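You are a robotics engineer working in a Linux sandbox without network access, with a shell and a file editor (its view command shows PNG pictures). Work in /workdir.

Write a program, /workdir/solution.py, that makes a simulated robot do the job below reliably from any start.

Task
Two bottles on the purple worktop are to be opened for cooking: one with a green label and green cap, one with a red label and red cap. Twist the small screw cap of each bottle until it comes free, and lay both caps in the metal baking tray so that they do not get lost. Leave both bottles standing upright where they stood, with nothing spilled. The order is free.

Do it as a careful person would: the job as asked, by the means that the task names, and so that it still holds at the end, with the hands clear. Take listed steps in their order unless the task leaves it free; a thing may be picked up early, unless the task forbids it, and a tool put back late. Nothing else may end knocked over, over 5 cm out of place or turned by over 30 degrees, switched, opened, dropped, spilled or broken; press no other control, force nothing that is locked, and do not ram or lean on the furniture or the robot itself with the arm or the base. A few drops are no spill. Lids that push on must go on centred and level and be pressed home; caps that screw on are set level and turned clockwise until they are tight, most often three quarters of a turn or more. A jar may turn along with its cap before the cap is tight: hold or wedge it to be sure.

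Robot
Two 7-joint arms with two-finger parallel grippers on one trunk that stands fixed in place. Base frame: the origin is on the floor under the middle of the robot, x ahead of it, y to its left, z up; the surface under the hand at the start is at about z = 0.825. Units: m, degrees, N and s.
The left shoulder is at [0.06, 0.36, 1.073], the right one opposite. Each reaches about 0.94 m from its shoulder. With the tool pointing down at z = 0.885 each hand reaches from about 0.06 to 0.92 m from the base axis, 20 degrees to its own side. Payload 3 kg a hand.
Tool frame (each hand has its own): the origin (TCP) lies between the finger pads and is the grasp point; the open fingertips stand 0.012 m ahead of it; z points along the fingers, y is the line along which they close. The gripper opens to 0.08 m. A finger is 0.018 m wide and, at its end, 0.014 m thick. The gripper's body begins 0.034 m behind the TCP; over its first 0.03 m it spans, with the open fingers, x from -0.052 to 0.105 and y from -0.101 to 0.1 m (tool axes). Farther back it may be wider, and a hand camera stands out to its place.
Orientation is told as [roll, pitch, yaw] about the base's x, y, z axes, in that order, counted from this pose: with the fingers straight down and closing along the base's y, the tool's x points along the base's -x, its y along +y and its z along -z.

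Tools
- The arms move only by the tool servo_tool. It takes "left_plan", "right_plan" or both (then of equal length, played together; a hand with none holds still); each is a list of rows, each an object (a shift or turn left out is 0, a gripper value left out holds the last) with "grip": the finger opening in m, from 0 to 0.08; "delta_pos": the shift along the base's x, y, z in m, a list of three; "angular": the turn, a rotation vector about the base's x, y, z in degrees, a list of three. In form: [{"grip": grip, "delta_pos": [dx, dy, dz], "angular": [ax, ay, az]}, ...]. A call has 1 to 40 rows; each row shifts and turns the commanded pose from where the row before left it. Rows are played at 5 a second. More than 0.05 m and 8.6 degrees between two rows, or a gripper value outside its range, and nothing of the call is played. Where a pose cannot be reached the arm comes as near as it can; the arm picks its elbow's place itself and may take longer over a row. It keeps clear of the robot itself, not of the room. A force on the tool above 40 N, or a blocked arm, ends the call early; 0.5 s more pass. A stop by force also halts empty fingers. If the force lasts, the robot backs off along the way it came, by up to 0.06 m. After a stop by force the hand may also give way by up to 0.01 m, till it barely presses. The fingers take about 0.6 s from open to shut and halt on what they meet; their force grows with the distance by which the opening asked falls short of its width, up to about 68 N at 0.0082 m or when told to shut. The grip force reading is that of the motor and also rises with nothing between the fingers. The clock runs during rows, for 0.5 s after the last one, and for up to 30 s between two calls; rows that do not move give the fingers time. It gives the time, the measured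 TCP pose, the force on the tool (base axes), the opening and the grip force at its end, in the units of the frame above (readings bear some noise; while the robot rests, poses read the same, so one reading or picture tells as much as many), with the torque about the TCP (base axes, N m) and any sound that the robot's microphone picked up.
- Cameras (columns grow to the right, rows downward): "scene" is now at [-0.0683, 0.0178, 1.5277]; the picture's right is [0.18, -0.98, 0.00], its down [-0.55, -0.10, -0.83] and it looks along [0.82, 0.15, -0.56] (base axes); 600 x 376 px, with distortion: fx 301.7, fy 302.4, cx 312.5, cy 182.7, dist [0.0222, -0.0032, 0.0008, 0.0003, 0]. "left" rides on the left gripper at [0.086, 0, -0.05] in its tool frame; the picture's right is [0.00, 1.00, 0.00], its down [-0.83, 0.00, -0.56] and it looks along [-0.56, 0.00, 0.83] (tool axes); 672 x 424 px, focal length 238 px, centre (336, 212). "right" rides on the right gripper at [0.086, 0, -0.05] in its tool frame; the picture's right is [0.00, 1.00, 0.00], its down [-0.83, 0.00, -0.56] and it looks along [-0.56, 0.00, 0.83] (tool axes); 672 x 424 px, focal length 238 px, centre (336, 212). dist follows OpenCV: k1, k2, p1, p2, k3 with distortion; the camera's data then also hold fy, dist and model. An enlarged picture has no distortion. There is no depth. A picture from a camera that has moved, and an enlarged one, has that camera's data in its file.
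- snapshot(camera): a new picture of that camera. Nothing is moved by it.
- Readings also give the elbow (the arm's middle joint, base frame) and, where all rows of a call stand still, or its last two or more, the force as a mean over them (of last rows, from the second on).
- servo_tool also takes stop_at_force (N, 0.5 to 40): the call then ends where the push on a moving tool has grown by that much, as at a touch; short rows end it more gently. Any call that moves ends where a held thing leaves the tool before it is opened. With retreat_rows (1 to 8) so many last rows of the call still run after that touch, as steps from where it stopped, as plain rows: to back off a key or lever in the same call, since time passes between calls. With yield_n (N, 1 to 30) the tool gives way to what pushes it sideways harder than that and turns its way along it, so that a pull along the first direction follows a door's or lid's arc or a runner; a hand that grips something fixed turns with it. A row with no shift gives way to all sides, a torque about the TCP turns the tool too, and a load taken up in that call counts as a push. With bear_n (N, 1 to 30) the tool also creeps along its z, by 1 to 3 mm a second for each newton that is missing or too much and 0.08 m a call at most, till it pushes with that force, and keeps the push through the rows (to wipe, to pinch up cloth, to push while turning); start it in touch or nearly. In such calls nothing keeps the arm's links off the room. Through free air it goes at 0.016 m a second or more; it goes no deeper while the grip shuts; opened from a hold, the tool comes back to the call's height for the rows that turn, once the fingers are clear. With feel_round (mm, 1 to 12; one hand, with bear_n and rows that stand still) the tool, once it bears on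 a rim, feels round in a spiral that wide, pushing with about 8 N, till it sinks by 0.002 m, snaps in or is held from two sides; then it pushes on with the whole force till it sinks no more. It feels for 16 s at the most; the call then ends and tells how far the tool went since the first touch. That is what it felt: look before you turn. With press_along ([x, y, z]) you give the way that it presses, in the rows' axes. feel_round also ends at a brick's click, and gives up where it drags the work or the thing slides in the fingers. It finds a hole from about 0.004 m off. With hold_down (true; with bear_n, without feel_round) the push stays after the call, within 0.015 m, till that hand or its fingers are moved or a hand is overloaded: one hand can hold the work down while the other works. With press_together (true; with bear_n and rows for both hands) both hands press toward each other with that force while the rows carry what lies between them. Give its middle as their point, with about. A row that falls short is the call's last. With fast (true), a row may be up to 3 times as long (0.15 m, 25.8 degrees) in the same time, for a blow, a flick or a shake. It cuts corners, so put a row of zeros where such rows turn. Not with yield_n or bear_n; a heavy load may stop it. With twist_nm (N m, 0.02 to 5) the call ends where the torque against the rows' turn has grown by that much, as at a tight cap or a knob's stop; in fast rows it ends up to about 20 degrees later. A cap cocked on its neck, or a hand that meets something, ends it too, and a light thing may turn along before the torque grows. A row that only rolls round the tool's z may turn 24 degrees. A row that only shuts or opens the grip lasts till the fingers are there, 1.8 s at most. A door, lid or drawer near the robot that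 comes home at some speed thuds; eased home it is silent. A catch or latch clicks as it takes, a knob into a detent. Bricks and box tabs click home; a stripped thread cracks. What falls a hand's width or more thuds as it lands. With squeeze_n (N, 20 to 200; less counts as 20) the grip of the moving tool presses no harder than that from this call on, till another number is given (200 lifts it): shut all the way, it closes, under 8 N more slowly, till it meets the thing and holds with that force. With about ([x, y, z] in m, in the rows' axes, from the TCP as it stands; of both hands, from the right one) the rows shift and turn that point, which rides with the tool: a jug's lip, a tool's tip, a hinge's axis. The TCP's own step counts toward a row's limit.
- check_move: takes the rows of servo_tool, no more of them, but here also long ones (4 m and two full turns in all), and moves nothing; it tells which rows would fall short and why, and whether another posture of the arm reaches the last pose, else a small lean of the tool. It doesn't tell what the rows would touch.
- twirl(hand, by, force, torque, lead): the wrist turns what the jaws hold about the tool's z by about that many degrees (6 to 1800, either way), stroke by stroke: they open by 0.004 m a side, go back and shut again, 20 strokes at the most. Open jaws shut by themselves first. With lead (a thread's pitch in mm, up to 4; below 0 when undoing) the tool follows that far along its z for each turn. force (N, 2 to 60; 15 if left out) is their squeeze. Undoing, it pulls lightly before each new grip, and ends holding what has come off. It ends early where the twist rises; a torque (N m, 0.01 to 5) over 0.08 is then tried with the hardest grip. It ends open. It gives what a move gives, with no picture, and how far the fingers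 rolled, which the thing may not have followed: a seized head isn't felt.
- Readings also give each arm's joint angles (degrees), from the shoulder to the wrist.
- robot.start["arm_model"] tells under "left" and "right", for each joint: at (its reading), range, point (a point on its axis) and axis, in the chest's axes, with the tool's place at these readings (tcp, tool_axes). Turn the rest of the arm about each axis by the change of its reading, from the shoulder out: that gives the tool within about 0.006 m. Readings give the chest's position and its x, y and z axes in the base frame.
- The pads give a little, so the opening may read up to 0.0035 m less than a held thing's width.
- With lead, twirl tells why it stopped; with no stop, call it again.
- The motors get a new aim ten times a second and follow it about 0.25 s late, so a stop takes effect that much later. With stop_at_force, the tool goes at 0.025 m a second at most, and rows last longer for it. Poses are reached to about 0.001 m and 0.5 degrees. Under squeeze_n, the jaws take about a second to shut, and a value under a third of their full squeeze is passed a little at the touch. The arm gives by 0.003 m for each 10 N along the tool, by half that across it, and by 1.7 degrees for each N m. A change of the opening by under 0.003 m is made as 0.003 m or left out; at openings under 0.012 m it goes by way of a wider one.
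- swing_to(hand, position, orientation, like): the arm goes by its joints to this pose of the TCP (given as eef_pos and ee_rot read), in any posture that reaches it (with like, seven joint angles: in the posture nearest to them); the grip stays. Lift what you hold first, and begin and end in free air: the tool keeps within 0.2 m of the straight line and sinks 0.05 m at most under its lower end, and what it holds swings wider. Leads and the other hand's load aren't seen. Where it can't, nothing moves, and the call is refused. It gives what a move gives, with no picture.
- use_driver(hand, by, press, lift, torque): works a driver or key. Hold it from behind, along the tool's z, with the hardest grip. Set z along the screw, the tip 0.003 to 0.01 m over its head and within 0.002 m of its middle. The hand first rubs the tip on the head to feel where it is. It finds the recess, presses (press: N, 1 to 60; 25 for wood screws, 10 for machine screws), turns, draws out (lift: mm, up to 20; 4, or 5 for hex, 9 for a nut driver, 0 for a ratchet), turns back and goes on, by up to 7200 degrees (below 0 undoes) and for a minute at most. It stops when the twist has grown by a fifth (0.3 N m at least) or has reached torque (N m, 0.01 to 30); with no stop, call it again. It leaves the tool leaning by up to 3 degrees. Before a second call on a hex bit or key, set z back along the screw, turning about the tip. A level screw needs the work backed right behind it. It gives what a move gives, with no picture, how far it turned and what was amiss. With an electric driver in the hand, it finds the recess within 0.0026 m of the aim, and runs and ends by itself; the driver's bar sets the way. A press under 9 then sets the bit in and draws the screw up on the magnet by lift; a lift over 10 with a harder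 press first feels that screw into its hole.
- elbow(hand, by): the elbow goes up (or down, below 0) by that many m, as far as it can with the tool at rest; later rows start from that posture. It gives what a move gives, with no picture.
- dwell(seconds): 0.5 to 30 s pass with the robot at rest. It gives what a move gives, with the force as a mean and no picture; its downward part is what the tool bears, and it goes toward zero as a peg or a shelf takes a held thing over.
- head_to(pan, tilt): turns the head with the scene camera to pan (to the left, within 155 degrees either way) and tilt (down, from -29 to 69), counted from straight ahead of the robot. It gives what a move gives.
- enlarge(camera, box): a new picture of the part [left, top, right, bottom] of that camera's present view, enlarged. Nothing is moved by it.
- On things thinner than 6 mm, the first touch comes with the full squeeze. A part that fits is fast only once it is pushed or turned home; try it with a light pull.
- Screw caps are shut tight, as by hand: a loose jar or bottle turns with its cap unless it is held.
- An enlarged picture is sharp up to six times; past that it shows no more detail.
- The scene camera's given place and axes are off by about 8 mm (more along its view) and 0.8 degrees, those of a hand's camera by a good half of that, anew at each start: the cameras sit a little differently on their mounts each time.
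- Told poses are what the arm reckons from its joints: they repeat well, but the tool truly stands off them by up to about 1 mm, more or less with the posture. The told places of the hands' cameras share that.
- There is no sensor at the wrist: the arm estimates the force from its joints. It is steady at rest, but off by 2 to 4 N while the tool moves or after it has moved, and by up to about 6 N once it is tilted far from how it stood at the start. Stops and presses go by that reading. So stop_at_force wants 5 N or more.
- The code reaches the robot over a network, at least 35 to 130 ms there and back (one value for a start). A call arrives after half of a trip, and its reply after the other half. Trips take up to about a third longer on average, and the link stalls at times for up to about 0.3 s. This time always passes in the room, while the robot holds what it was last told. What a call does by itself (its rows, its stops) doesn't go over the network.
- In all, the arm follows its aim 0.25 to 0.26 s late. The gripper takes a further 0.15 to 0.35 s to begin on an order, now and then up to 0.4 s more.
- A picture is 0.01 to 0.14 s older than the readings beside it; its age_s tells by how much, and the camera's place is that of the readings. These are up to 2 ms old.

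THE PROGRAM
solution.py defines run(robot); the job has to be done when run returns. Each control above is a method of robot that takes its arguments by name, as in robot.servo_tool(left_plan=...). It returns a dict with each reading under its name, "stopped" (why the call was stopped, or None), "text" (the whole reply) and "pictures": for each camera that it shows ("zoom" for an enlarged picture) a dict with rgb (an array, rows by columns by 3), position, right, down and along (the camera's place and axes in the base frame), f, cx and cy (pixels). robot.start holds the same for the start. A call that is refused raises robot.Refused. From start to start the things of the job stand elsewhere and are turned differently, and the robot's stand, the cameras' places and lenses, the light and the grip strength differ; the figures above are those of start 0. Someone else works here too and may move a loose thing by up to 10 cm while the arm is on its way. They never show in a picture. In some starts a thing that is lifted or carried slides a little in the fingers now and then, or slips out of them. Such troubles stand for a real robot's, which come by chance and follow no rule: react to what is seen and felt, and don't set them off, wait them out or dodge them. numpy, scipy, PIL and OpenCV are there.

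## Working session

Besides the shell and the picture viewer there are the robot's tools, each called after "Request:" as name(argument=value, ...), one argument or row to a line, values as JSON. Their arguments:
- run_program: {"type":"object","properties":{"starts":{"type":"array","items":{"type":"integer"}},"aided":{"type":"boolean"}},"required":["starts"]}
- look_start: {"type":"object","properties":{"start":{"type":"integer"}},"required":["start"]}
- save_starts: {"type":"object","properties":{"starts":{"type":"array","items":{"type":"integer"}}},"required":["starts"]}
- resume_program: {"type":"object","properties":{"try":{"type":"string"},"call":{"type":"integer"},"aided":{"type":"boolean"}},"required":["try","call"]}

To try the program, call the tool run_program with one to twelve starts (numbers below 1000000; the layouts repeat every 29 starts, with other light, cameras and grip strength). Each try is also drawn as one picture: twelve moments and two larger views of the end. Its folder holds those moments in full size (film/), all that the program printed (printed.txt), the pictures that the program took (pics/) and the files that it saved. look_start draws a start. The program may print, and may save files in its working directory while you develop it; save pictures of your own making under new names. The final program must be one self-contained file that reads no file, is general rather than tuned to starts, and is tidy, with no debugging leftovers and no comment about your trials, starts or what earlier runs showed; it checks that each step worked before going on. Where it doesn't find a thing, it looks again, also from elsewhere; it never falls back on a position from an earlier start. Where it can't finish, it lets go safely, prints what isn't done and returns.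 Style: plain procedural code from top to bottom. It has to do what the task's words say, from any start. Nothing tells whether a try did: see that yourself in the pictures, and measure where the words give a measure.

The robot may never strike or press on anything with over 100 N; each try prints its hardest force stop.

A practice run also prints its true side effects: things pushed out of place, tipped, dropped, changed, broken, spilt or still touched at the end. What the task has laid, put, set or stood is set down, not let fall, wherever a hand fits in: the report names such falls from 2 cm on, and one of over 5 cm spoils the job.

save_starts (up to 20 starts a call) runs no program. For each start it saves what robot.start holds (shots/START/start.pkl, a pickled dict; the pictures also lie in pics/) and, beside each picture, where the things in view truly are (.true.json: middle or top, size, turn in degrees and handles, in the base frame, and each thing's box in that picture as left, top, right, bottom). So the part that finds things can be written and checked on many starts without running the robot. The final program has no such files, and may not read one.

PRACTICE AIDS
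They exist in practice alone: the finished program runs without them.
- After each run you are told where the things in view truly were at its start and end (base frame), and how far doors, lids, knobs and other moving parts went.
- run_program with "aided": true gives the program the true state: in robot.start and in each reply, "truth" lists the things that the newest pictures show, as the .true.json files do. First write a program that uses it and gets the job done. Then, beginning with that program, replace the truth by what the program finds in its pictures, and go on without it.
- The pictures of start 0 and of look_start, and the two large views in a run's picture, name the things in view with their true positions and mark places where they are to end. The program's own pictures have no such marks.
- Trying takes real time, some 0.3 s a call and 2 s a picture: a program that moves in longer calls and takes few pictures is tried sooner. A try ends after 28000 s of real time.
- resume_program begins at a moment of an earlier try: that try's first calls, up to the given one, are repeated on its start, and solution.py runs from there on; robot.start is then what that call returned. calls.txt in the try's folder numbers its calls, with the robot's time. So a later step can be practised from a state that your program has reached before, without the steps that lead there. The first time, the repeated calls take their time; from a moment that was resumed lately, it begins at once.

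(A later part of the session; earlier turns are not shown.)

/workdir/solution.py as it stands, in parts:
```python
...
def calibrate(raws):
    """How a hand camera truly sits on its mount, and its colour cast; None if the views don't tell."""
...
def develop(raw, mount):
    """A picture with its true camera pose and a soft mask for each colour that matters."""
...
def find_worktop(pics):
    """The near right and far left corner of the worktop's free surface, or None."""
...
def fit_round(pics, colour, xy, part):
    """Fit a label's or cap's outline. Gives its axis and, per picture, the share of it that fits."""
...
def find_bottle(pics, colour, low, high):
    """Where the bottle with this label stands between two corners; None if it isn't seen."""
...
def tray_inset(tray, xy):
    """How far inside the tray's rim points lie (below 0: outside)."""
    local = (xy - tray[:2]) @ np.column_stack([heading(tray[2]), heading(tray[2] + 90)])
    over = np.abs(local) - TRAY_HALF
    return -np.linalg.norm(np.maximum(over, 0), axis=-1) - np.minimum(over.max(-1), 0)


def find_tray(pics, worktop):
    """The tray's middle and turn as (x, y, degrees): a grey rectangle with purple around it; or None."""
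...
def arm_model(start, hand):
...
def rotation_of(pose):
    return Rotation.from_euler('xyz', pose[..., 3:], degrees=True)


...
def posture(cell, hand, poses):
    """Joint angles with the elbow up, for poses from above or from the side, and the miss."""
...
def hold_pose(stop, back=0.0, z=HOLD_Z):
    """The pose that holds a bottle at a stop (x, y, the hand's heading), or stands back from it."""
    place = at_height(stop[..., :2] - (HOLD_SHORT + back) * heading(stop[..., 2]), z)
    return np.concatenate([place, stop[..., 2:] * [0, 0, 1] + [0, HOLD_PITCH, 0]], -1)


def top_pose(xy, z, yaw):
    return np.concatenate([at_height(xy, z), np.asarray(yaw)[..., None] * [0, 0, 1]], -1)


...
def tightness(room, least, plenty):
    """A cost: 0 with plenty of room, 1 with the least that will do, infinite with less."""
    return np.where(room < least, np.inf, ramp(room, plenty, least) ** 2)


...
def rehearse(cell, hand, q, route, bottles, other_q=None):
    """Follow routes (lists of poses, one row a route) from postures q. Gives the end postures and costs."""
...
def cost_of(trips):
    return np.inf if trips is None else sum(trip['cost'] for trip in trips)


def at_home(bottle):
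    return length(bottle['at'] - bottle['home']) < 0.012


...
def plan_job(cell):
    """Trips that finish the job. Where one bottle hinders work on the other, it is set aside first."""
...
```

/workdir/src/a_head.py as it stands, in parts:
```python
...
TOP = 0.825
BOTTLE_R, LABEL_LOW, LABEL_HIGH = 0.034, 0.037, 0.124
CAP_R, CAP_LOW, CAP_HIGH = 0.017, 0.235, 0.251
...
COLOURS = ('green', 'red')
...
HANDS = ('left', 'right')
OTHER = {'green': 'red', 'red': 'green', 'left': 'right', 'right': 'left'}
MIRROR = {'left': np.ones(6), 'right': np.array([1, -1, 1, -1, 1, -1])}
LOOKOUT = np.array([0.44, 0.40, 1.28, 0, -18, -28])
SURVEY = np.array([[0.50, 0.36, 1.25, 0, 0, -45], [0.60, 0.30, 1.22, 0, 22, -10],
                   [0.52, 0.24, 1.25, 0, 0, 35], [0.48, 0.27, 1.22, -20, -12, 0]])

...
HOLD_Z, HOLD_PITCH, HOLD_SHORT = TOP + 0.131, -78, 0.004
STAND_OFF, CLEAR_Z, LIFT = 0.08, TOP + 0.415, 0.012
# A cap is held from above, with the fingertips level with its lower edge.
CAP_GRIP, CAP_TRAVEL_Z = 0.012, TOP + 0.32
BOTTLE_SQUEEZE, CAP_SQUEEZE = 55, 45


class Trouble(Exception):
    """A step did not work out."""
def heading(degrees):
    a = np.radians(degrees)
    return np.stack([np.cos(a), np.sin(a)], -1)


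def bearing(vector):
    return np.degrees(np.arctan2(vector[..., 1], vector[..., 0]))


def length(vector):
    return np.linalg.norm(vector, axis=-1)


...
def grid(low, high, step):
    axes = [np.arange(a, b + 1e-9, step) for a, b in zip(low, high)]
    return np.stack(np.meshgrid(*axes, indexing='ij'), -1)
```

```bash
cd /workdir && cat > src/e_move.py <<'EOF'


# ---------------------------------------------------------------- moving and looking

def reading(cell, hand, name):
    return np.array(cell['now'][f'{hand}_{name}'])


def measured(cell, hand):
    """The tool's pose as read, with its yaw counted in the same turn as the aim's."""
    pose = np.concatenate([reading(cell, hand, 'eef_pos'), reading(cell, hand, 'ee_rot')])
    pose[5] += 360 * np.round((cell['aim'][hand][5] - pose[5]) / 360)
    return pose


def degrees_between(a, b):
    return np.degrees((rotation_of(a) * rotation_of(b).inv()).magnitude())


def rows_between(a, b, step):
    """Servo rows for a straight move that starts and ends softly, step metres a row on average."""
    count = int(max(length((b - a)[:3]) / step, np.abs(b - a)[3:].sum() / 5.4)) + 1
    poses = a + (b - a) * (0.5 - 0.5 * np.cos(np.linspace(0, np.pi, count + 1)))[:, None]
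    turns = (rotation_of(poses[1:]) * rotation_of(poses[:-1]).inv()).as_rotvec(degrees=True)
    return [{'delta_pos': shift.tolist(), 'angular': turn.tolist()}
            for shift, turn in zip(np.diff(poses[:, :3], axis=0), turns)] + [{}]


def play(robot, cell, hand, target, step, **options):
    """Head for a pose. Gives the reason if the robot stopped on the way."""
    rows = rows_between(cell['aim'][hand], target, step)
    for first in range(0, len(rows), 40):
        cell['now'] = robot.servo_tool(**{f'{hand}_plan': rows[first:first + 40]}, **options)
        if cell['now']['stopped']:
            cell['aim'][hand] = measured(cell, hand)
            return cell['now']['stopped']
    cell['aim'][hand] = target.copy()
    return None


def move(robot, cell, hand, target, step=0.03, **options):
    """Move a tool to a pose and check that it got there."""
    for _ in range(2):
        stopped = play(robot, cell, hand, target, step, **options)
        if stopped:
            raise Trouble(f'the {hand} hand was stopped: {stopped}')
        pose = measured(cell, hand)
        if length((pose - target)[:3]) < 0.004 and degrees_between(pose, target) < 2.5:
            return
        cell['aim'][hand] = pose
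    raise Trouble(f'the {hand} hand fell short of its aim')


def at_level(pose, z):
    return np.concatenate([pose[:2], [z], pose[3:]])


def swing(robot, cell, hand, pose, posture_wanted):
    """Move an arm by its joints, high above the bottles."""
    cell['now'] = robot.swing_to(hand=hand, position=pose[:3].tolist(), orientation=pose[3:].tolist(),
                                 like=posture_wanted.tolist())
    cell['aim'][hand] = pose.copy()
    if cell['now']['stopped'] or length((measured(cell, hand) - pose)[:3]) > 0.004:
        cell['aim'][hand] = measured(cell, hand)
        raise Trouble(f'the {hand} arm did not finish its swing')


def grip(robot, cell, hand, opening, squeeze=200):
    """Open or shut the fingers. Gives the opening reached."""
    cell['now'] = robot.servo_tool(**{f'{hand}_plan': [{'grip': opening}, {}, {}]}, squeeze_n=squeeze)
    return reading(cell, hand, 'grip_width')


def snapshot(robot, hand):
    return robot.snapshot(camera=hand)['pictures'][hand]


def look(robot, cell, hand):
    return develop(snapshot(robot, hand), cell['mounts'][hand])
EOF
cat > src/f_job.py <<'EOF'


# ---------------------------------------------------------------- taking stock

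def survey_views(robot, cell, shift):
    """Pictures of the worktop from several poses of each hand, which end at their lookouts."""
    raws = {hand: [] for hand in HANDS}
    for pose in [*(SURVEY + shift), LOOKOUT]:
        for hand in HANDS:
            move(robot, cell, hand, pose * MIRROR[hand])
            raws[hand].append(snapshot(robot, hand))
    return raws


def take_stock(robot, cell, shift):
    """Find the worktop, the tray, the bottles and the caps."""
    raws = survey_views(robot, cell, shift)
    for hand in HANDS:
        cell['mounts'][hand] = cell['mounts'][hand] or calibrate([robot.start['pictures'][hand]] + raws[hand])
        if not cell['mounts'][hand]:
            raise Trouble(f'the {hand} camera shows too little')
    pics = [develop(raw, cell['mounts'][hand]) for hand in HANDS for raw in raws[hand]]
    cell['worktop'] = find_worktop(pics)
    if cell['worktop'] is None:
        raise Trouble('the worktop is not seen')
    cell['tray'] = find_tray(pics, cell['worktop'])
    if cell['tray'] is None:
        raise Trouble('the tray is not seen')
    for colour, bottle in cell['bottles'].items():
        xy = find_bottle(pics, colour, *cell['worktop'])
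        if xy is None:
            raise Trouble(f'the {colour} bottle is not seen standing')
        bottle['at'] = xy
        if not bottle['away']:
            bottle['home'] = xy


def watch(robot, cell, hands, held=None):
    """Check with these hands' cameras that no bottle has been moved."""
    pics = [look(robot, cell, hand) for hand in hands]
    for colour, bottle in cell['bottles'].items():
        xy = None if colour == held else find_bottle(pics, colour, bottle['at'] - 0.13, bottle['at'] + 0.13)
        debug('watch', colour, None if xy is None else (xy - bottle['at']) * 1000)
        if xy is not None and length(xy - bottle['at']) > 0.02:
            raise Trouble(f'the {colour} bottle has been moved')
    return pics


# ---------------------------------------------------------------- bottles

def take_bottle(robot, cell, trip):
    """Come down beside a bottle, close in on it by sight and grip it."""
    hand, colour, stop = trip['hand'], trip['colour'], trip['stops'][0].copy()
    swing(robot, cell, hand, hold_pose(stop, STAND_OFF, CLEAR_Z), trip['first'])
    for z in (CLEAR_Z - 0.04, HOLD_Z + 0.15, HOLD_Z):
        move(robot, cell, hand, hold_pose(stop, STAND_OFF, z))
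        pic = watch(robot, cell, (hand, OTHER[hand]))[0]
    for back in (0.05, 0.025, 0.0):
        xy, fits = fit_round([pic], colour, stop[:2], 'label')
        debug('label', back, xy * 1000, fits)
        if fits[0] < 0.3 or length(xy - stop[:2]) > 0.015:
            raise Trouble(f'the {colour} bottle is not in front of the hand')
        stop[:2] = xy
        move(robot, cell, hand, hold_pose(stop, back), 0.008)
        pic = look(robot, cell, hand)
    if abs(grip(robot, cell, hand, 0.0, BOTTLE_SQUEEZE) - 2 * BOTTLE_R) > 0.008:
        raise Trouble(f'the {colour} bottle is not in the fingers')
    bottle = cell['bottles'][colour]
    bottle.update(at=stop[:2], home=bottle['home'] if bottle['away'] else stop[:2], away=True)
    return stop


def set_down(robot, cell, hand):
    """Lower a held bottle until the worktop bears it."""
    play(robot, cell, hand, at_level(cell['aim'][hand], HOLD_Z - 0.001), 0.001, stop_at_force=12)


def carry(robot, cell, hand, colour, start, stop):
    """Carry the held bottle just above the worktop and set it down."""
    bottle = cell['bottles'][colour]
    if length((stop - start)[:2]) < 0.004 and abs(stop[2] - start[2]) < 1:
        return start
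    watch(robot, cell, (OTHER[hand],), colour)
    move(robot, cell, hand, hold_pose(start, z=HOLD_Z + LIFT), 0.004)
    move(robot, cell, hand, hold_pose(stop, z=HOLD_Z + LIFT), 0.013)
    set_down(robot, cell, hand)
    bottle.update(at=stop[:2], turned=bottle['turned'] + stop[2] - start[2])
    bottle['away'] = not at_home(bottle)
    return stop


def withdraw(robot, cell, hand):
    """Set down what the hand holds from the side, let go, and return to the lookout."""
    pose = cell['aim'][hand]
    if pose[2] < CLEAR_Z - 0.01:
        if reading(cell, hand, 'grip_width') < 0.075:
            if pose[4] < -45:
                set_down(robot, cell, hand)
            grip(robot, cell, hand, 0.08)
            if pose[4] < -45:
                pose = cell['aim'][hand].copy()
                pose[:2] -= STAND_OFF * heading(pose[3] + pose[5])
                move(robot, cell, hand, pose, 0.008)
        move(robot, cell, hand, at_level(cell['aim'][hand], CLEAR_Z if pose[4] < -45 else CAP_TRAVEL_Z))
    if pose[4] < -45:
        swing(robot, cell, hand, LOOKOUT * MIRROR[hand], cell['lookout'][hand])
    else:
        move(robot, cell, hand, LOOKOUT * MIRROR[hand])


# ---------------------------------------------------------------- caps

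def holds_cap(cell):
    return 0.01 < reading(cell, 'right', 'grip_width') < 2 * CAP_R + 0.005


def twist_off(robot, cell, colour):
    """With the bottle held by the left hand, unscrew its cap and lift it clear."""
    bottle = cell['bottles'][colour]
    yaw = bearing(bottle['at'] - cell['arms']['right']['point'][0, :2]) - 80
    pics = []
    for turn in (180, 0):
        move(robot, cell, 'right', top_pose(bottle['at'], CAP_TRAVEL_Z - 0.015, yaw + turn))
        pics.append(look(robot, cell, 'right'))
    xy, fits = fit_round(pics, colour, bottle['at'], 'cap')
    debug('cap', xy * 1000, fits, [fit_round([pic], colour, bottle['at'], 'cap')[0] * 1000 for pic in pics])
    if fits.max() < 0.3 or length(xy - bottle['at']) > 0.008:
        raise Trouble(f'the {colour} cap is not over the held bottle')
    z = TOP + CAP_LOW + CAP_GRIP
    move(robot, cell, 'right', top_pose(xy, z, yaw), 0.008)
    grip(robot, cell, 'right', 0.0, CAP_SQUEEZE)
    if not holds_cap(cell):
        raise Trouble(f'the {colour} cap is not in the fingers')
    move(robot, cell, 'right', top_pose(xy, z + 0.0005, yaw + 60))
    wrist = reading(cell, 'right', 'joint angles')[6]
    cell['now'] = robot.twirl(hand='right', by=-900, force=25, lead=-3)
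    cell['aim']['right'][5] += wrist - reading(cell, 'right', 'joint angles')[6]
    cell['aim']['right'] = measured(cell, 'right')
    if 'come off' not in str(cell['now']['stopped']):
        raise Trouble(f'the {colour} cap did not come off')
    bottle['capped'] = False
    grip(robot, cell, 'right', 0.0, CAP_SQUEEZE)
    move(robot, cell, 'right', at_level(cell['aim']['right'], z + 0.03), 0.003, stop_at_force=15)
    move(robot, cell, 'right', at_level(cell['aim']['right'], CAP_TRAVEL_Z), 0.015)
    if not holds_cap(cell):
        raise Trouble(f'the {colour} cap has left the fingers')


def way_down(cell, spots, spot_cost):
    """The best pose above one of the spots from which the right hand can go down to the worktop."""
    turns = np.arange(-75, 106, 30)
    cost = np.repeat(spot_cost, len(turns))
    spots = np.repeat(spots, len(turns), 0)
    yaw = bearing(spots - cell['arms']['right']['point'][0, :2]) + np.resize(turns, len(spots))
    above, here = top_pose(spots, CAP_TRAVEL_Z, yaw), np.tile(cell['aim']['right'], (len(spots), 1))
    q = np.tile(reading(cell, 'right', 'joint angles'), (len(spots), 1))
    _, tight = rehearse(cell, 'right', q, [here, above, top_pose(spots, TOP + CAP_GRIP, yaw)],
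                        [bottle['at'] for bottle in cell['bottles'].values()], reading(cell, 'left', 'joint angles'))
    cost = cost + tight + 0.0005 * np.abs(yaw - here[:, 5])
    if not np.isfinite(cost).any():
        raise Trouble('the right hand finds no free way down')
    debug('way down', cost.min(), tight[cost.argmin()], above[cost.argmin()])
    return above[cost.argmin()]


def lay_cap(robot, cell, colour):
    """Lay the held cap in the tray."""
    spots = grid(cell['worktop'][0] + 0.05, cell['worktop'][1], 0.025).reshape(-1, 2)
    room = np.minimum.reduce([tray_inset(cell['tray'], spots)] + [length(spots - xy) for xy in cell['loose'].values()])
    spots, room = spots[room > 0.06], room[room > 0.06]
    above = way_down(cell, spots, 0.5 * tightness(room, 0.06, 0.1) + length(spots - cell['aim']['right'][:2]))
    move(robot, cell, 'right', above)
    look(robot, cell, 'right')
    move(robot, cell, 'right', at_level(above, TOP + 0.07))
    look(robot, cell, 'right')
    move(robot, cell, 'right', at_level(above, TOP + CAP_GRIP + 0.015), 0.012)
    play(robot, cell, 'right', at_level(above, TOP + CAP_GRIP - 0.002), 0.001, stop_at_force=6)
    grip(robot, cell, 'right', 0.06)
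    cell['loose'][colour] = above[:2]
    move(robot, cell, 'right', at_level(above, TOP + 0.07), 0.012)
    look(robot, cell, 'right')


# ---------------------------------------------------------------- the job

def make_trip(robot, cell, trip):
    hand, colour = trip['hand'], trip['colour']
    stop = take_bottle(robot, cell, trip)
    for number, planned in enumerate(trip['stops'][1:]):
        goal = planned.copy()
        for place in (cell['bottles'][colour]['home'], stop[:2]):
            goal[:2] = place if length(goal[:2] - place) < 0.012 else goal[:2]
        stop = carry(robot, cell, hand, colour, stop, goal)
        if trip['uncap'] and number == 0:
            twist_off(robot, cell, colour)
            lay_cap(robot, cell, colour)
            withdraw(robot, cell, 'right')
    withdraw(robot, cell, hand)


def run(robot):
    cell = {'now': robot.start, 'arms': {hand: arm_model(robot.start, hand) for hand in HANDS},
            'aim': {hand: np.concatenate([robot.start[f'{hand}_eef_pos'], robot.start[f'{hand}_ee_rot']]) for hand in HANDS},
            'mounts': dict.fromkeys(HANDS), 'loose': {},
            'bottles': {colour: {'capped': True, 'away': False, 'turned': 0.0} for colour in COLOURS}}
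    cell['lookout'] = {hand: posture(cell, hand, (LOOKOUT * MIRROR[hand])[None])[0][0] for hand in HANDS}
    for attempt in range(3):
        try:
            take_stock(robot, cell, np.zeros(6))
            debug('stock', cell['worktop'].ravel(), cell['tray'], cell['bottles'])
            trips = plan_job(cell)
            debug('plan', show(trips))
            if not trips:
                return
            for trip in trips:
                make_trip(robot, cell, trip)
        except (Trouble, robot.Refused) as trouble:
            print(f'Trouble: {trouble}')
            for hand in HANDS[::-1]:
                withdraw(robot, cell, hand)
EOF
python3 - <<'EOF'
import re
p='/workdir/src/a_head.py'; s=open(p).read()
s=s.replace("[0.48, 0.27, 1.22, -20, -12, 0], LOOKOUT])","[0.48, 0.27, 1.22, -20, -12, 0]])")
s=s.replace("CAP_GRIP, CAP_TRAVEL_Z = 0.012, TOP + 0.32\n","CAP_GRIP, CAP_TRAVEL_Z = 0.012, TOP + 0.32\nBOTTLE_SQUEEZE, CAP_SQUEEZE = 55, 45\n")
open(p,'w').write(s)
EOF
cat > dev/proxy.py <<'EOF'


# ======== development only
np.set_printoptions(precision=3, suppress=True, linewidth=220)
def debug(*a): print('   #', *a)
def show(p):
    return 'NONE' if p is None else f'{cost_of(p):.1f} '+' '.join(f"{t['hand'][0].upper()}:{t['colour'][0]}{'*' if t['uncap'] else ''}({t['cost']:.1f},{t['stops'].round(2).tolist()})" for t in p)
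class Proxy:
    def __init__(s, robot):
        s.r = robot; s.start = robot.start; s.Refused = robot.Refused; s.n = 0; s.last = {}
        s.truth(robot.start)
    def truth(s, r):
        for t in r.get('truth') or []:
            name = t['name']
            if name not in ('verjuice bottle', 'vinegar bottle', 'baking tray', 'lid'): continue
            v = np.array(list(t['centre']) + [t['yaw'] / 2000, t['tilt'] / 1000])
            old = s.last.setdefault(name, [])
            if not any(np.abs(v - o).max() < 0.0025 for o in old):
                print('      TRUTH', name, t['centre'], 'yaw', t['yaw'], 'tilt', t['tilt'])
                old.append(v); del old[:-(3 if name == 'lid' else 1)]
    def __getattr__(s, name):
        def call(**kw):
            import sys
            f = sys._getframe(1); who = []
            while f and f.f_code.co_name not in ('run', '_run'):
                who.append(f.f_code.co_name); f = f.f_back
            who = [w for w in who if w not in ('play', 'move', 'snapshot', 'look', '<listcomp>', 'make_trip')][::-1]
            s.n += 1
            try:
                r = getattr(s.r, name)(**kw)
            except s.Refused as e:
                print(s.n, name, 'REFUSED', e); raise
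            hand = kw.get('hand') or kw.get('camera') or ('left' if 'left_plan' in kw else 'right')
            if name in ('snapshot', 'enlarge'):
                if 'survey_views' not in who: print(s.n, 'pic', hand, '>'.join(who))
            elif 'survey_views' not in who or r['stopped']:
                extra = [l for l in r['text'].split('\n') if not l.startswith(('left_', 'right_', 'chest', 'head pan', 'time_s', 'stopped')) and 'joints allow' not in l]
                print(s.n, f"t={r['time_s']}", '>'.join(who), name[:5], hand[0].upper(), r[hand + '_eef_pos'], r[hand + '_ee_rot'], 'F', r[hand + '_contact_force'], 'M', r[hand + '_moment'],
                      'w', r[hand + '_grip_width'], r[hand + '_gripper_force'], 'q', [round(x) for x in r[hand + '_joint angles']], *(['STOP:', r['stopped']] if r['stopped'] else []), *extra)
            s.truth(r)
            return r
        return call
_run = run
def run(robot):
    _run(Proxy(robot))
EOF
cat > build.py <<'EOF'
import sys, glob, re
s = ''.join(open(f).read() for f in sorted(glob.glob('/workdir/src/*.py')))
if 'final' in sys.argv:
    s = ''.join(l for l in s.splitlines(True) if not re.match(r'\s*debug\(', l))
else:
    s += open('/workdir/dev/proxy.py').read()
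compile(s, 'solution.py', 'exec')
open('/workdir/solution.py', 'w').write(s)
print(len(s.splitlines()), 'lines')
EOF
python3 build.py
```

```text
889 lines
```

Request:
run_program(
  starts=[22],
  aided=true,
)

```text
start 22: the program ran to its end; ended at 294 s after 139 calls; force stops 0; side effects: none; picture: runs/006_start22/film.png
truly, at the start (base frame, m): verjuice bottle middle [0.783, 0.14, 0.949], turned -113.0 degrees; baking tray middle [0.703, -0.497, 0.837], turned 73.0 degrees; vinegar bottle middle [0.626, -0.141, 0.949], turned -155.0 degrees; lid middle [0.626, -0.141, 1.068], turned -155.0 degrees; lid middle [0.783, 0.14, 1.068], turned -113.0 degrees
truly, at the end (base frame, m): verjuice bottle middle [0.783, 0.14, 0.949], turned -110.0 degrees; baking tray middle [0.703, -0.497, 0.837], turned 73.0 degrees; vinegar bottle middle [0.625, -0.139, 0.949], turned -155.0 degrees; heater adapter cord middle [0.838, -0.559, 1.296]
truly, parts that move: cooker gas valve turns from 0 (shut) to 90 (open) degrees: 0 at the start, 0 to 0 on the way, 0 at the end; right corner cupboard door turns from 0 (shut) to 100 (open) degrees: 0 at the start, 0 to 0 on the way, 0 at the end
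 -17, 86, 16, 51, 66]
      TRUTH lid [0.77, -0.41, 0.847] yaw -1.0 tilt 0
      TRUTH lid [0.697, -0.412, 0.837] yaw 173.0 tilt 0
108 t=239.6 lay_cap servo R [0.7709, -0.4096, 0.8426] [-0.1, 0.2, -78.8] F [-0.9, -0.6, 1.3] M [0.22, -0.21, -0.19] w 0.0323 38.9 q [9, 46, -17, 86, 16, 50, 66] STOP: stopped in row 14 (right hand): the force on the tool changed by as much as was asked; the commanded pose now lies on the row's line, as far along as the tool got
      TRUTH lid [0.771, -0.41, 0.837] yaw -1.0 tilt 0
109 t=241.1 lay_cap>grip servo R [0.77, -0.4097, 0.8425] [-0.1, 0.2, -78.8] F [-0.6, -0.5, 0.9] M [0.24, -0.33, -0.34] w 0.0603 0.1 q [9, 46, -17, 86, 16, 50, 66]
110 t=242.8 lay_cap servo R [0.7688, -0.4105, 0.8947] [-0.1, 0.1, -79.3] F [-1.3, -1.1, 0.1] M [0.18, -0.22, -0.18] w 0.0603 0.0 q [10, 41, -18, 86, 14, 55, 67]
111 pic right lay_cap
112 t=244.5 withdraw>grip servo R [0.7689, -0.4104, 0.8948] [-0.1, 0.1, -79.3] F [-1.3, -1.2, 0.0] M [0.18, -0.22, -0.18] w 0.08 0.1 q [10, 41, -18, 86, 14, 55, 67]
113 t=247.0 withdraw servo R [0.7686, -0.4099, 1.1445] [0.0, 0.1, -79.3] F [-0.6, -0.6, -0.6] M [0.14, -0.12, -0.13] w 0.08 0.1 q [9, 32, -20, 64, 10, 86, 70]
114 t=252.5 withdraw servo R [0.4391, -0.4005, 1.2792] [0.0, -18.0, 28.0] F [0.7, 0.0, 0.0] M [0.19, 0.05, 0.04] w 0.08 0.0 q [23, -44, -22, 129, -8, 76, -23]
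115 t=253.7 withdraw>set_down servo L [0.6249, -0.1358, 0.9562] [-1.4, -78.1, -88.2] F [-3.4, -0.5, 3.3] M [0.29, -0.09, 0.2] w 0.0643 51.8 q [19, 39, 15, 97, 98, 53, -137]
116 t=255.7 withdraw>grip servo L [0.6249, -0.1357, 0.9562] [-1.4, -78.1, -88.1] F [-4.0, -1.3, 1.6] M [0.25, -0.21, 0.22] w 0.08 0.2 q [19, 39, 15, 97, 98, 53, -137]
117 t=258.6 withdraw servo L [0.624, -0.0558, 0.9546] [-1.4, -78.1, -88.2] F [-4.7, 0.3, 1.6] M [0.28, -0.31, 0.45] w 0.08 0.0 q [13, 33, 14, 106, 96, 60, -139]
118 t=261.3 withdraw servo L [0.6242, -0.056, 1.2401] [-1.4, -78.1, -88.1] F [-4.1, 0.0, 0.5] M [0.06, -0.25, 0.06] w 0.08 0.1 q [12, 11, 14, 100, 85, 60, -107]
119 t=264.0 withdraw>swing swing L [0.4397, 0.4005, 1.2805] [0.0, -18.0, -27.9] F [-2.4, -0.8, 0.3] M [0.07, -0.24, 0.02] w 0.08 0.0 q [1, -40, -8, 129, 5, 76, -35]
   # stock [ 0.545 -0.685  0.995  0.545] [ 0.707 -0.499 75.   ] {'green': {'capped': False, 'away': False, 'turned': np.float64(0.0), 'at': array([0.783, 0.141]), 'home': array([0.783, 0.141])}, 'red': {'capped': False, 'away': True, 'turned': 0.0, 'at': array([ 0.625, -0.138]), 'home': array([ 0.625, -0.141])}}
   # plan 0.0
```

```bash
cd /workdir && cut -c1-260 runs/006_start22/printed.txt
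```

```text
      TRUTH verjuice bottle [0.783, 0.14, 0.949] yaw -113.0 tilt 0
      TRUTH baking tray [0.703, -0.497, 0.837] yaw 73.0 tilt 0
      TRUTH vinegar bottle [0.626, -0.141, 0.949] yaw -155.0 tilt 0
      TRUTH lid [0.626, -0.141, 1.068] yaw -155.0 tilt 0
      TRUTH lid [0.783, 0.14, 1.068] yaw -113.0 tilt 0
   # stock [ 0.545 -0.685  0.995  0.545] [ 0.707 -0.499 75.   ] {'green': {'capped': True, 'away': False, 'turned': 0.0, 'at': array([0.783, 0.141]), 'home': array([0.783, 0.141])}, 'red': {'capped': True, 'away': False, 'turned': 0.0, 'at': array([ 0.625, -0.
   # plan 2.6 L:g*(1.6,[[0.78, 0.14, -94.89], [0.61, 0.04, -94.89], [0.78, 0.14, -94.89]]) L:r*(1.0,[[0.63, -0.14, -89.51], [0.63, -0.14, -89.51], [0.63, -0.14, -89.51]])
21 t=38.2 take_bottle>swing swing L [0.79, 0.2238, 1.2407] [0.0, -78.0, -94.9] F [-4.0, -0.9, 1.5] M [0.32, -0.07, 0.25] w 0.08 0.1 q [-12, 43, 12, 54, 69, 96, -97]
22 t=39.3 take_bottle servo L [0.79, 0.2246, 1.1997] [-0.3, -78.2, -94.7] F [-2.8, -1.5, 1.4] M [0.12, -0.14, 0.19] w 0.08 0.1 q [-13, 42, 12, 59, 69, 95, -102]
23 pic left take_bottle>watch
24 pic right take_bottle>watch
   # watch green [2.521 2.336]
   # watch red [0.718 0.157]
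25 t=41.1 take_bottle servo L [0.7898, 0.2242, 1.1054] [-0.3, -78.2, -94.6] F [-2.4, -1.1, 1.6] M [0.27, -0.15, 0.32] w 0.08 0.0 q [-13, 45, 12, 66, 68, 91, -112]
26 pic left take_bottle>watch
27 pic right take_bottle>watch
   # watch green [2.74  2.149]
   # watch red [ 0.324 -0.229]
28 t=43.0 take_bottle servo L [0.7899, 0.2238, 0.9558] [-0.3, -78.2, -94.7] F [-4.6, 1.0, 0.0] M [0.0, -0.38, 0.41] w 0.08 0.1 q [-12, 56, 12, 67, 66, 87, -122]
29 pic left take_bottle>watch
30 pic right take_bottle>watch
   # watch green [-0.899 -0.718]
   # watch red [ 0.361 -0.008]
   # label 0.05 [781.893 139.786] [0.804]
31 t=44.8 take_bottle servo L [0.7868, 0.1936, 0.9565] [-0.2, -78.2, -94.7] F [-3.4, -1.9, -0.5] M [0.06, -0.22, 0.17] w 0.08 0.0 q [-10, 55, 11, 69, 68, 85, -123]
32 pic left take_bottle
   # label 0.025 [781.797 139.99 ] [0.786]
33 t=46.4 take_bottle servo L [0.7845, 0.1695, 0.9557] [-0.3, -78.2, -94.7] F [-3.0, 0.7, 1.4] M [0.34, -0.22, 0.23] w 0.08 0.1 q [-8, 54, 12, 70, 69, 83, -123]
34 pic left take_bottle
   # label 0.0 [781.961 139.606] [0.679]
35 t=48.0 take_bottle servo L [0.7827, 0.144, 0.9565] [-0.2, -78.2, -94.7] F [-2.4, -1.2, -0.2] M [0.06, -0.21, 0.02] w 0.08 0.1 q [-7, 54, 13, 71, 69, 81, -123]
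36 pic left take_bottle
37 t=49.9 take_bottle>grip servo L [0.7825, 0.1442, 0.9563] [0.6, -78.2, -95.5] F [0.4, -0.6, 0.5] M [0.27, -0.38, 0.06] w 0.0632 52.2 q [-7, 54, 13, 71, 69, 81, -123]
38 pic right carry>watch
   # watch green None
   # watch red [0.723 0.037]
39 t=51.5 carry servo L [0.782, 0.1439, 0.9674] [-0.7, -78.1, -94.3] F [-2.3, -1.8, -10.0] M [-0.02, -0.13, 0.05] w 0.0632 51.7 q [-7, 53, 13, 72, 69, 81, -122]
      TRUTH verjuice bottle [0.782, 0.14, 0.96] yaw -113.0 tilt 0
      TRUTH lid [0.782, 0.14, 1.08] yaw -113.0 tilt 0
40 t=55.4 carry servo L [0.6057, 0.0396, 0.9681] [-0.5, -78.1, -94.4] F [-3.4, 0.4, -6.2] M [0.24, -0.27, 0.31] w 0.0632 51.7 q [-3, 27, 19, 114, 84, 68, -139]
      TRUTH verjuice bottle [0.606, 0.035, 0.961] yaw -113.0 tilt 0
      TRUTH lid [0.606, 0.035, 1.08] yaw -113.0 tilt 0
      TRUTH lid [0.626, -0.141, 1.068] yaw -155.0 tilt 0
41 t=59.0 carry>set_down servo L [0.6055, 0.0394, 0.9561] [-0.5, -78.2, -94.5] F [-3.4, 0.6, -1.1] M [0.35, -0.15, 0.33] w 0.0632 51.7 q [-3, 29, 19, 114, 84, 68, -140]
      TRUTH verjuice bottle [0.605, 0.035, 0.949] yaw -113.0 tilt 0
      TRUTH lid [0.605, 0.035, 1.069] yaw -113.0 tilt 0
42 t=64.5 twist_off servo R [0.6052, 0.0353, 1.1295] [0.1, -0.1, 136.0] F [-0.1, -0.3, -0.4] M [0.27, -0.18, 0.06] w 0.08 0.1 q [48, 22, -15, 80, 6, 78, -103]
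43 pic right twist_off
44 t=72.1 twist_off servo R [0.6049, 0.0354, 1.1297] [0.0, -0.1, -44.2] F [1.0, -0.4, -0.6] M [0.26, 0.08, 0.02] w 0.08 0.1 q [65, 26, -38, 80, 16, 79, 71]
45 pic right twist_off
   # cap [604.576  36.037] [0.357 1.   ] [array([605.608,  35.309]), array([604.397,  36.03 ])]
46 t=74.6 twist_off servo R [0.6048, 0.0366, 1.0719] [0.0, -0.1, -44.2] F [-0.8, 0.1, 0.8] M [0.16, -0.14, 0.01] w 0.08 0.1 q [67, 27, -39, 87, 17, 72, 70]
47 t=77.7 twist_off>grip servo R [0.6047, 0.0367, 1.0719] [0.0, -0.1, -44.2] F [-0.9, 0.0, 0.5] M [0.17, -0.07, -0.02] w 0.0328 39.7 q [67, 27, -39, 87, 17, 72, 70]
48 t=80.9 twist_off servo R [0.6049, 0.0357, 1.0725] [0.0, -0.1, 15.8] F [-0.5, -0.3, -0.2] M [0.27, -0.06, -0.23] w 0.0325 37.3 q [59, 25, -28, 88, 12, 70, 13]
      TRUTH lid [0.605, 0.036, 1.069] yaw -61.0 tilt 0
49 t=104.7 twist_off twirl R [0.6044, 0.0361, 1.081] [0.1, -0.1, -134.0] F [-0.2, -0.4, -0.6] M [0.42, -0.04, -0.06] w 0.0326 20.5 q [25, 23, 14, 87, -6, 71, -187] STOP: it has come off its thread and is still held fingers rolled: -390.0 strokes: 3
      TRUTH lid [0.605, 0.036, 1.078] yaw -32.0 tilt 0
      TRUTH lid [0.626, -0.141, 1.068] yaw -155.0 tilt 0
50 t=105.8 twist_off>grip servo R [0.6045, 0.0361, 1.0808] [0.1, -0.1, -134.0] F [-0.3, -0.4, -0.7] M [0.42, -0.06, -0.05] w 0.0323 39.2 q [25, 23, 14, 87, -6, 71, -187]
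51 t=108.1 twist_off servo R [0.605, 0.0359, 1.1022] [0.1, -0.2, -134.0] F [0.8, 0.1, -0.1] M [0.27, 0.13, 0.03] w 0.0323 39.4 q [24, 22, 14, 84, -6, 74, -187]
      TRUTH lid [0.606, 0.036, 1.099] yaw -32.0 tilt 0
52 t=109.5 twist_off servo R [0.605, 0.036, 1.1447] [0.1, -0.1, -134.0] F [-0.1, -1.1, -0.9] M [0.2, 0.0, -0.06] w 0.0323 39.4 q [25, 22, 15, 78, -6, 80, -187]
      TRUTH lid [0.606, 0.036, 1.141] yaw -32.0 tilt 0
   # way down 0.6354415099145373 0.09579585321150798 [ 0.695 -0.41   1.145  0.     0.    70.498]
53 t=116.3 lay_cap servo R [0.6953, -0.4103, 1.1449] [0.1, -0.1, 70.8] F [-0.5, 0.2, -1.2] M [0.07, -0.25, -0.3] w 0.0323 38.8 q [5, 14, -11, 89, 3, 77, -77]
      TRUTH lid [0.695, -0.411, 1.14] yaw 173.0 tilt 0
      TRUTH lid [0.626, -0.141, 1.068] yaw -155.0 tilt 0
54 pic right lay_cap
55 t=118.9 lay_cap servo R [0.6957, -0.4107, 0.8949] [0.1, -0.2, 70.8] F [0.2, 0.4, -0.5] M [-0.1, -0.15, 0.08] w 0.0323 39.7 q [5, 28, -11, 107, 7, 46, -80]
      TRUTH lid [0.695, -0.412, 0.889] yaw 173.0 tilt 0
56 pic right lay_cap
57 t=120.5 lay_cap servo R [0.6953, -0.4106, 0.852] [0.1, -0.2, 70.8] F [-0.5, -0.7, 0.3] M [0.21, -0.07, -0.05] w 0.0323 39.3 q [4, 32, -10, 107, 8, 41, -81]
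      TRUTH lid [0.695, -0.412, 0.847] yaw 173.0 tilt 0
58 t=123.9 lay_cap servo R [0.6961, -0.4101, 0.8425] [0.1, -0.2, 70.8] F [-0.5, -0.4, 1.7] M [0.32, 0.08, 0.03] w 0.0323 39.4 q [4, 34, -9, 107, 8, 40, -81] STOP: stopped in row 14 (right hand): the force on the tool changed by as much as was asked; the comman
      TRUTH lid [0.696, -0.411, 0.837] yaw 173.0 tilt 0
      TRUTH lid [0.626, -0.141, 1.068] yaw -155.0 tilt 0
59 t=125.4 lay_cap>grip servo R [0.6961, -0.4101, 0.8424] [0.1, -0.2, 70.8] F [-0.3, -0.5, 1.6] M [0.33, 0.09, -0.05] w 0.0605 0.0 q [4, 34, -9, 107, 8, 40, -81]
60 t=127.2 lay_cap servo R [0.6944, -0.4101, 0.8947] [-0.1, 0.2, 70.4] F [-1.2, -0.5, 0.1] M [0.26, -0.15, 0.04] w 0.0605 0.1 q [5, 28, -10, 108, 6, 45, -79]
61 pic right lay_cap
62 t=128.8 withdraw>grip servo R [0.6944, -0.4102, 0.8946] [-0.1, 0.2, 70.4] F [-1.3, -0.4, 0.2] M [0.26, -0.15, 0.04] w 0.08 0.1 q [5, 28, -10, 108, 6, 45, -79]
63 t=131.3 withdraw servo R [0.6941, -0.4099, 1.1444] [-0.1, 0.2, 70.4] F [-0.6, -0.6, 0.2] M [0.28, -0.17, -0.04] w 0.08 0.2 q [5, 14, -10, 90, 2, 77, -76]
64 t=134.5 withdraw servo R [0.4394, -0.4005, 1.2792] [0.0, -17.8, 27.8] F [-0.1, 0.3, -0.5] M [0.22, -0.18, -0.03] w 0.08 0.1 q [1, -40, -8, 129, 5, 76, -34]
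65 pic right carry>watch
   # watch green None
   # watch red [0.561 1.116]
66 t=136.1 carry servo L [0.6054, 0.0399, 0.9692] [-0.5, -78.1, -94.4] F [-3.7, 0.0, -6.2] M [0.31, -0.36, 0.24] w 0.0627 48.9 q [-3, 27, 20, 115, 84, 68, -139]
      TRUTH verjuice bottle [0.606, 0.036, 0.962] yaw -110.0 tilt 0
67 t=140.0 carry servo L [0.7822, 0.1444, 0.9683] [-0.6, -78.1, -94.3] F [-4.2, -0.8, -8.5] M [0.12, -0.33, 0.22] w 0.0627 48.4 q [-7, 53, 13, 72, 69, 81, -122]
      TRUTH verjuice bottle [0.782, 0.14, 0.961] yaw -110.0 tilt 0
68 t=143.6 carry>set_down servo L [0.7826, 0.1443, 0.9563] [-0.4, -78.2, -94.6] F [-3.2, -0.7, -5.7] M [0.24, -0.43, 0.13] w 0.0627 48.4 q [-7, 54, 13, 71, 69, 81, -123]
      TRUTH verjuice bottle [0.783, 0.14, 0.949] yaw -110.0 tilt 0
69 t=144.5 withdraw>set_down servo L [0.7826, 0.1443, 0.9562] [-0.3, -78.2, -94.6] F [-3.2, -0.8, -5.2] M [0.27, -0.42, 0.14] w 0.0627 48.4 q [-7, 54, 13, 71, 69, 81, -123]
70 t=146.1 withdraw>grip servo L [0.7826, 0.1443, 0.9562] [-0.3, -78.2, -94.6] F [-2.8, -0.3, 1.2] M [0.32, -0.25, 0.16] w 0.0797 0.0 q [-7, 54, 13, 71, 69, 81, -123]
71 t=149.0 withdraw servo L [0.7894, 0.2239, 0.9562] [-0.3, -78.2, -94.6] F [-3.6, -0.4, 0.6] M [0.28, -0.56, 0.06] w 0.0797 0.1 q [-12, 56, 12, 67, 66, 88, -122]
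72 t=151.8 withdraw servo L [0.7892, 0.2237, 1.2411] [-0.4, -78.2, -94.6] F [-3.0, -0.9, 1.3] M [0.28, -0.34, 0.19] w 0.0797 0.0 q [-13, 43, 14, 54, 68, 96, -97]
73 t=154.8 withdraw>swing swing L [0.4395, 0.4003, 1.2799] [0.1, -17.9, -28.0] F [-3.3, -0.4, 0.5] M [0.08, -0.49, 0.06] w 0.0797 0.0 q [0, -40, -8, 129, 5, 76, -35]
74 t=157.5 take_bottle>swing swing L [0.6247, -0.0569, 1.2398] [-0.5, -77.9, -89.3] F [-4.5, -1.7, -0.2] M [0.0, -0.39, 0.37] w 0.0797 0.1 q [14, 11, 11, 100, 85, 61, -107]
75 t=158.6 take_bottle servo L [0.6245, -0.0552, 1.2001] [-0.4, -78.0, -89.3] F [-4.2, -1.9, -0.3] M [0.15, -0.41, 0.22] w 0.0797 0.1 q [14, 12, 12, 103, 87, 61, -112]
76 pic left take_bottle>watch
77 pic right take_bottle>watch
   # watch green [2.699 4.471]
   # watch red [0.415 0.457]
78 t=160.4 take_bottle servo L [0.6247, -0.0557, 1.106] [-0.5, -77.9, -89.2] F [-4.4, 0.0, 0.8] M [0.2, -0.43, 0.35] w 0.0797 0.1 q [14, 18, 12, 107, 92, 60, -123]
79 pic left take_bottle>watch
80 pic right take_bottle>watch
   # watch green [2.299 4.431]
   # watch red [1.291 0.239]
81 t=162.4 take_bottle servo L [0.6244, -0.056, 0.9559] [-0.5, -77.9, -89.2] F [-4.1, -0.2, 0.3] M [-0.02, -0.25, 0.11] w 0.0797 0.1 q [13, 33, 13, 106, 96, 60, -139]
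82 pic left take_bottle>watch
83 pic right take_bottle>watch
   # watch green None
   # watch red [-0.393 -0.683]
   # label 0.05 [ 624.83  -140.942] [0.911]
84 t=164.3 take_bottle servo L [0.6246, -0.0869, 0.9561] [-0.5, -77.9, -89.2] F [-3.1, -1.1, 1.4] M [0.16, -0.28, 0.24] w 0.0797 0.2 q [16, 35, 14, 103, 97, 57, -138]
85 pic left take_bottle
   # label 0.025 [ 624.718 -141.004] [0.893]
86 t=165.9 take_bottle servo L [0.6249, -0.1118, 0.9557] [-0.5, -77.9, -89.2] F [-4.6, 1.2, -0.9] M [-0.25, -0.24, 0.25] w 0.0797 0.1 q [17, 37, 14, 100, 98, 55, -137]
87 pic left take_bottle
   # label 0.0 [ 624.939 -141.289] [0.75]
88 t=167.6 take_bottle servo L [0.6248, -0.1372, 0.9559] [-0.5, -77.9, -89.2] F [-3.3, 0.8, 1.1] M [0.15, -0.18, 0.05] w 0.0797 0.1 q [19, 39, 15, 97, 98, 53, -136]
89 pic left take_bottle
90 t=169.6 take_bottle>grip servo L [0.6254, -0.1371, 0.956] [-1.4, -77.9, -88.2] F [-3.4, 1.9, 1.7] M [0.18, -0.05, -0.01] w 0.0643 52.5 q [19, 39, 15, 97, 98, 53, -136]
91 t=174.5 twist_off servo R [0.6238, -0.1417, 1.1302] [-0.2, -0.1, 121.0] F [-0.8, -0.5, -0.9] M [0.23, -0.13, -0.12] w 0.08 0.1 q [23, 8, -2, 100, 0, 72, -100]
92 pic right twist_off
93 t=182.1 twist_off servo R [0.6242, -0.141, 1.1299] [-0.1, -0.1, -59.2] F [-0.9, -1.7, 0.4] M [0.32, -0.21, -0.14] w 0.08 0.1 q [30, 8, -9, 99, 1, 73, 80]
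94 pic right twist_off
   # cap [ 625.066 -139.856] [0.286 1.   ] [array([ 625.576, -139.302]), array([ 624.984, -139.903])]
95 t=184.6 twist_off servo R [0.6242, -0.1401, 1.0715] [-0.1, -0.1, -59.1] F [0.3, -0.1, -0.1] M [0.23, -0.11, -0.23] w 0.08 0.1 q [30, 10, -9, 106, 2, 64, 79]
96 t=188.0 twist_off>grip servo R [0.6248, -0.14, 1.0715] [-0.1, -0.1, -59.0] F [0.9, 0.6, -0.3] M [0.16, -0.15, -0.17] w 0.0326 39.6 q [30, 10, -9, 106, 2, 64, 79]
97 t=191.1 twist_off servo R [0.6244, -0.14, 1.0722] [0.1, 0.0, 1.0] F [1.0, -1.1, 0.2] M [0.3, 0.0, -0.16] w 0.0323 37.8 q [25, 10, -4, 106, 1, 64, 20]
      TRUTH lid [0.625, -0.14, 1.069] yaw -101.0 tilt 0
98 t=214.9 twist_off twirl R [0.6243, -0.1396, 1.0812] [0.0, 0.2, -148.8] F [-0.6, 0.2, -0.3] M [0.24, -0.23, 0.01] w 0.0326 20.6 q [7, 10, 15, 105, -3, 66, -188] STOP: it has come off its thread and is still held fingers rolled: -390.0 strokes: 3
      TRUTH lid [0.625, -0.14, 1.078] yaw -71.0 tilt 0
      TRUTH lid [0.697, -0.412, 0.837] yaw 173.0 tilt 0
99 t=216.0 twist_off>grip servo R [0.6243, -0.1395, 1.0812] [0.0, 0.2, -148.8] F [-0.5, 0.1, -0.2] M [0.25, -0.22, 0.01] w 0.0323 39.7 q [7, 10, 15, 105, -3, 66, -188]
100 t=218.2 twist_off servo R [0.6244, -0.1396, 1.1018] [0.0, 0.2, -148.8] F [-0.7, -0.2, -0.3] M [0.19, -0.16, -0.14] w 0.0323 40.2 q [7, 9, 15, 103, -2, 68, -188]
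      TRUTH lid [0.625, -0.14, 1.099] yaw -71.0 tilt 0
101 t=219.5 twist_off servo R [0.624, -0.1395, 1.1453] [0.0, 0.2, -148.8] F [-0.6, -0.3, 0.6] M [0.38, 0.07, -0.17] w 0.0323 39.4 q [7, 8, 15, 98, -2, 74, -188]
      TRUTH lid [0.624, -0.14, 1.142] yaw -71.0 tilt 0
   # way down 0.7433779818155432 0.0957957276338885 [  0.77   -0.41    1.145  -0.     -0.    -79.028]
102 t=228.3 lay_cap servo R [0.7469, -0.368, 1.145] [-0.1, 0.1, -33.5] F [0.3, 0.1, 0.3] M [0.31, -0.04, 0.01] w 0.0323 39.6 q [8, 25, -12, 73, 5, 82, 30]
      TRUTH lid [0.747, -0.368, 1.14] yaw 44.0 tilt 0
      TRUTH lid [0.697, -0.412, 0.837] yaw 173.0 tilt 0
103 t=231.8 lay_cap servo R [0.7701, -0.4101, 1.1449] [-0.1, 0.2, -78.8] F [-0.3, 0.1, -0.9] M [0.07, -0.02, -0.13] w 0.0323 39.4 q [8, 32, -18, 63, 10, 86, 70]
      TRUTH lid [0.77, -0.411, 1.14] yaw -1.0 tilt 0
104 pic right lay_cap
105 t=234.4 lay_cap servo R [0.7699, -0.4101, 0.8951] [-0.1, 0.1, -78.8] F [-0.8, -0.8, 0.3] M [0.11, 0.0, 0.03] w 0.0323 39.3 q [10, 41, -18, 86, 14, 55, 67]
      TRUTH lid [0.77, -0.411, 0.89] yaw -1.0 tilt 0
106 pic right lay_cap
107 t=236.0 lay_cap servo R [0.7701, -0.4095, 0.8519] [-0.1, 0.2, -78.8] F [0.2, -0.7, 1.0] M [0.18, -0.03, -0.18] w 0.0323 39.4 q [10, 45, -17, 86, 16, 51, 66]
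      TRUTH lid [0.77, -0.41, 0.847] yaw -1.0 tilt 0
      TRUTH lid [0.697, -0.412, 0.837] yaw 173.0 tilt 0
108 t=239.6 lay_cap servo R [0.7709, -0.4096, 0.8426] [-0.1, 0.2, -78.8] F [-0.9, -0.6, 1.3] M [0.22, -0.21, -0.19] w 0.0323 38.9 q [9, 46, -17, 86, 16, 50, 66] STOP: stopped in row 14 (right hand): the force on the tool changed by as much as was asked; the co
      TRUTH lid [0.771, -0.41, 0.837] yaw -1.0 tilt 0
109 t=241.1 lay_cap>grip servo R [0.77, -0.4097, 0.8425] [-0.1, 0.2, -78.8] F [-0.6, -0.5, 0.9] M [0.24, -0.33, -0.34] w 0.0603 0.1 q [9, 46, -17, 86, 16, 50, 66]
110 t=242.8 lay_cap servo R [0.7688, -0.4105, 0.8947] [-0.1, 0.1, -79.3] F [-1.3, -1.1, 0.1] M [0.18, -0.22, -0.18] w 0.0603 0.0 q [10, 41, -18, 86, 14, 55, 67]
111 pic right lay_cap
112 t=244.5 withdraw>grip servo R [0.7689, -0.4104, 0.8948] [-0.1, 0.1, -79.3] F [-1.3, -1.2, 0.0] M [0.18, -0.22, -0.18] w 0.08 0.1 q [10, 41, -18, 86, 14, 55, 67]
113 t=247.0 withdraw servo R [0.7686, -0.4099, 1.1445] [0.0, 0.1, -79.3] F [-0.6, -0.6, -0.6] M [0.14, -0.12, -0.13] w 0.08 0.1 q [9, 32, -20, 64, 10, 86, 70]
114 t=252.5 withdraw servo R [0.4391, -0.4005, 1.2792] [0.0, -18.0, 28.0] F [0.7, 0.0, 0.0] M [0.19, 0.05, 0.04] w 0.08 0.0 q [23, -44, -22, 129, -8, 76, -23]
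115 t=253.7 withdraw>set_down servo L [0.6249, -0.1358, 0.9562] [-1.4, -78.1, -88.2] F [-3.4, -0.5, 3.3] M [0.29, -0.09, 0.2] w 0.0643 51.8 q [19, 39, 15, 97, 98, 53, -137]
116 t=255.7 withdraw>grip servo L [0.6249, -0.1357, 0.9562] [-1.4, -78.1, -88.1] F [-4.0, -1.3, 1.6] M [0.25, -0.21, 0.22] w 0.08 0.2 q [19, 39, 15, 97, 98, 53, -137]
117 t=258.6 withdraw servo L [0.624, -0.0558, 0.9546] [-1.4, -78.1, -88.2] F [-4.7, 0.3, 1.6] M [0.28, -0.31, 0.45] w 0.08 0.0 q [13, 33, 14, 106, 96, 60, -139]
118 t=261.3 withdraw servo L [0.6242, -0.056, 1.2401] [-1.4, -78.1, -88.1] F [-4.1, 0.0, 0.5] M [0.06, -0.25, 0.06] w 0.08 0.1 q [12, 11, 14, 100, 85, 60, -107]
119 t=264.0 withdraw>swing swing L [0.4397, 0.4005, 1.2805] [0.0, -18.0, -27.9] F [-2.4, -0.8, 0.3] M [0.07, -0.24, 0.02] w 0.08 0.0 q [1, -40, -8, 129, 5, 76, -35]
   # stock [ 0.545 -0.685  0.995  0.545] [ 0.707 -0.499 75.   ] {'green': {'capped': False, 'away': False, 'turned': np.float64(0.0), 'at': array([0.783, 0.141]), 'home': array([0.783, 0.141])}, 'red': {'capped': False, 'away': True, 'turned': 0.0, 'at': array
   # plan 0.0 
```

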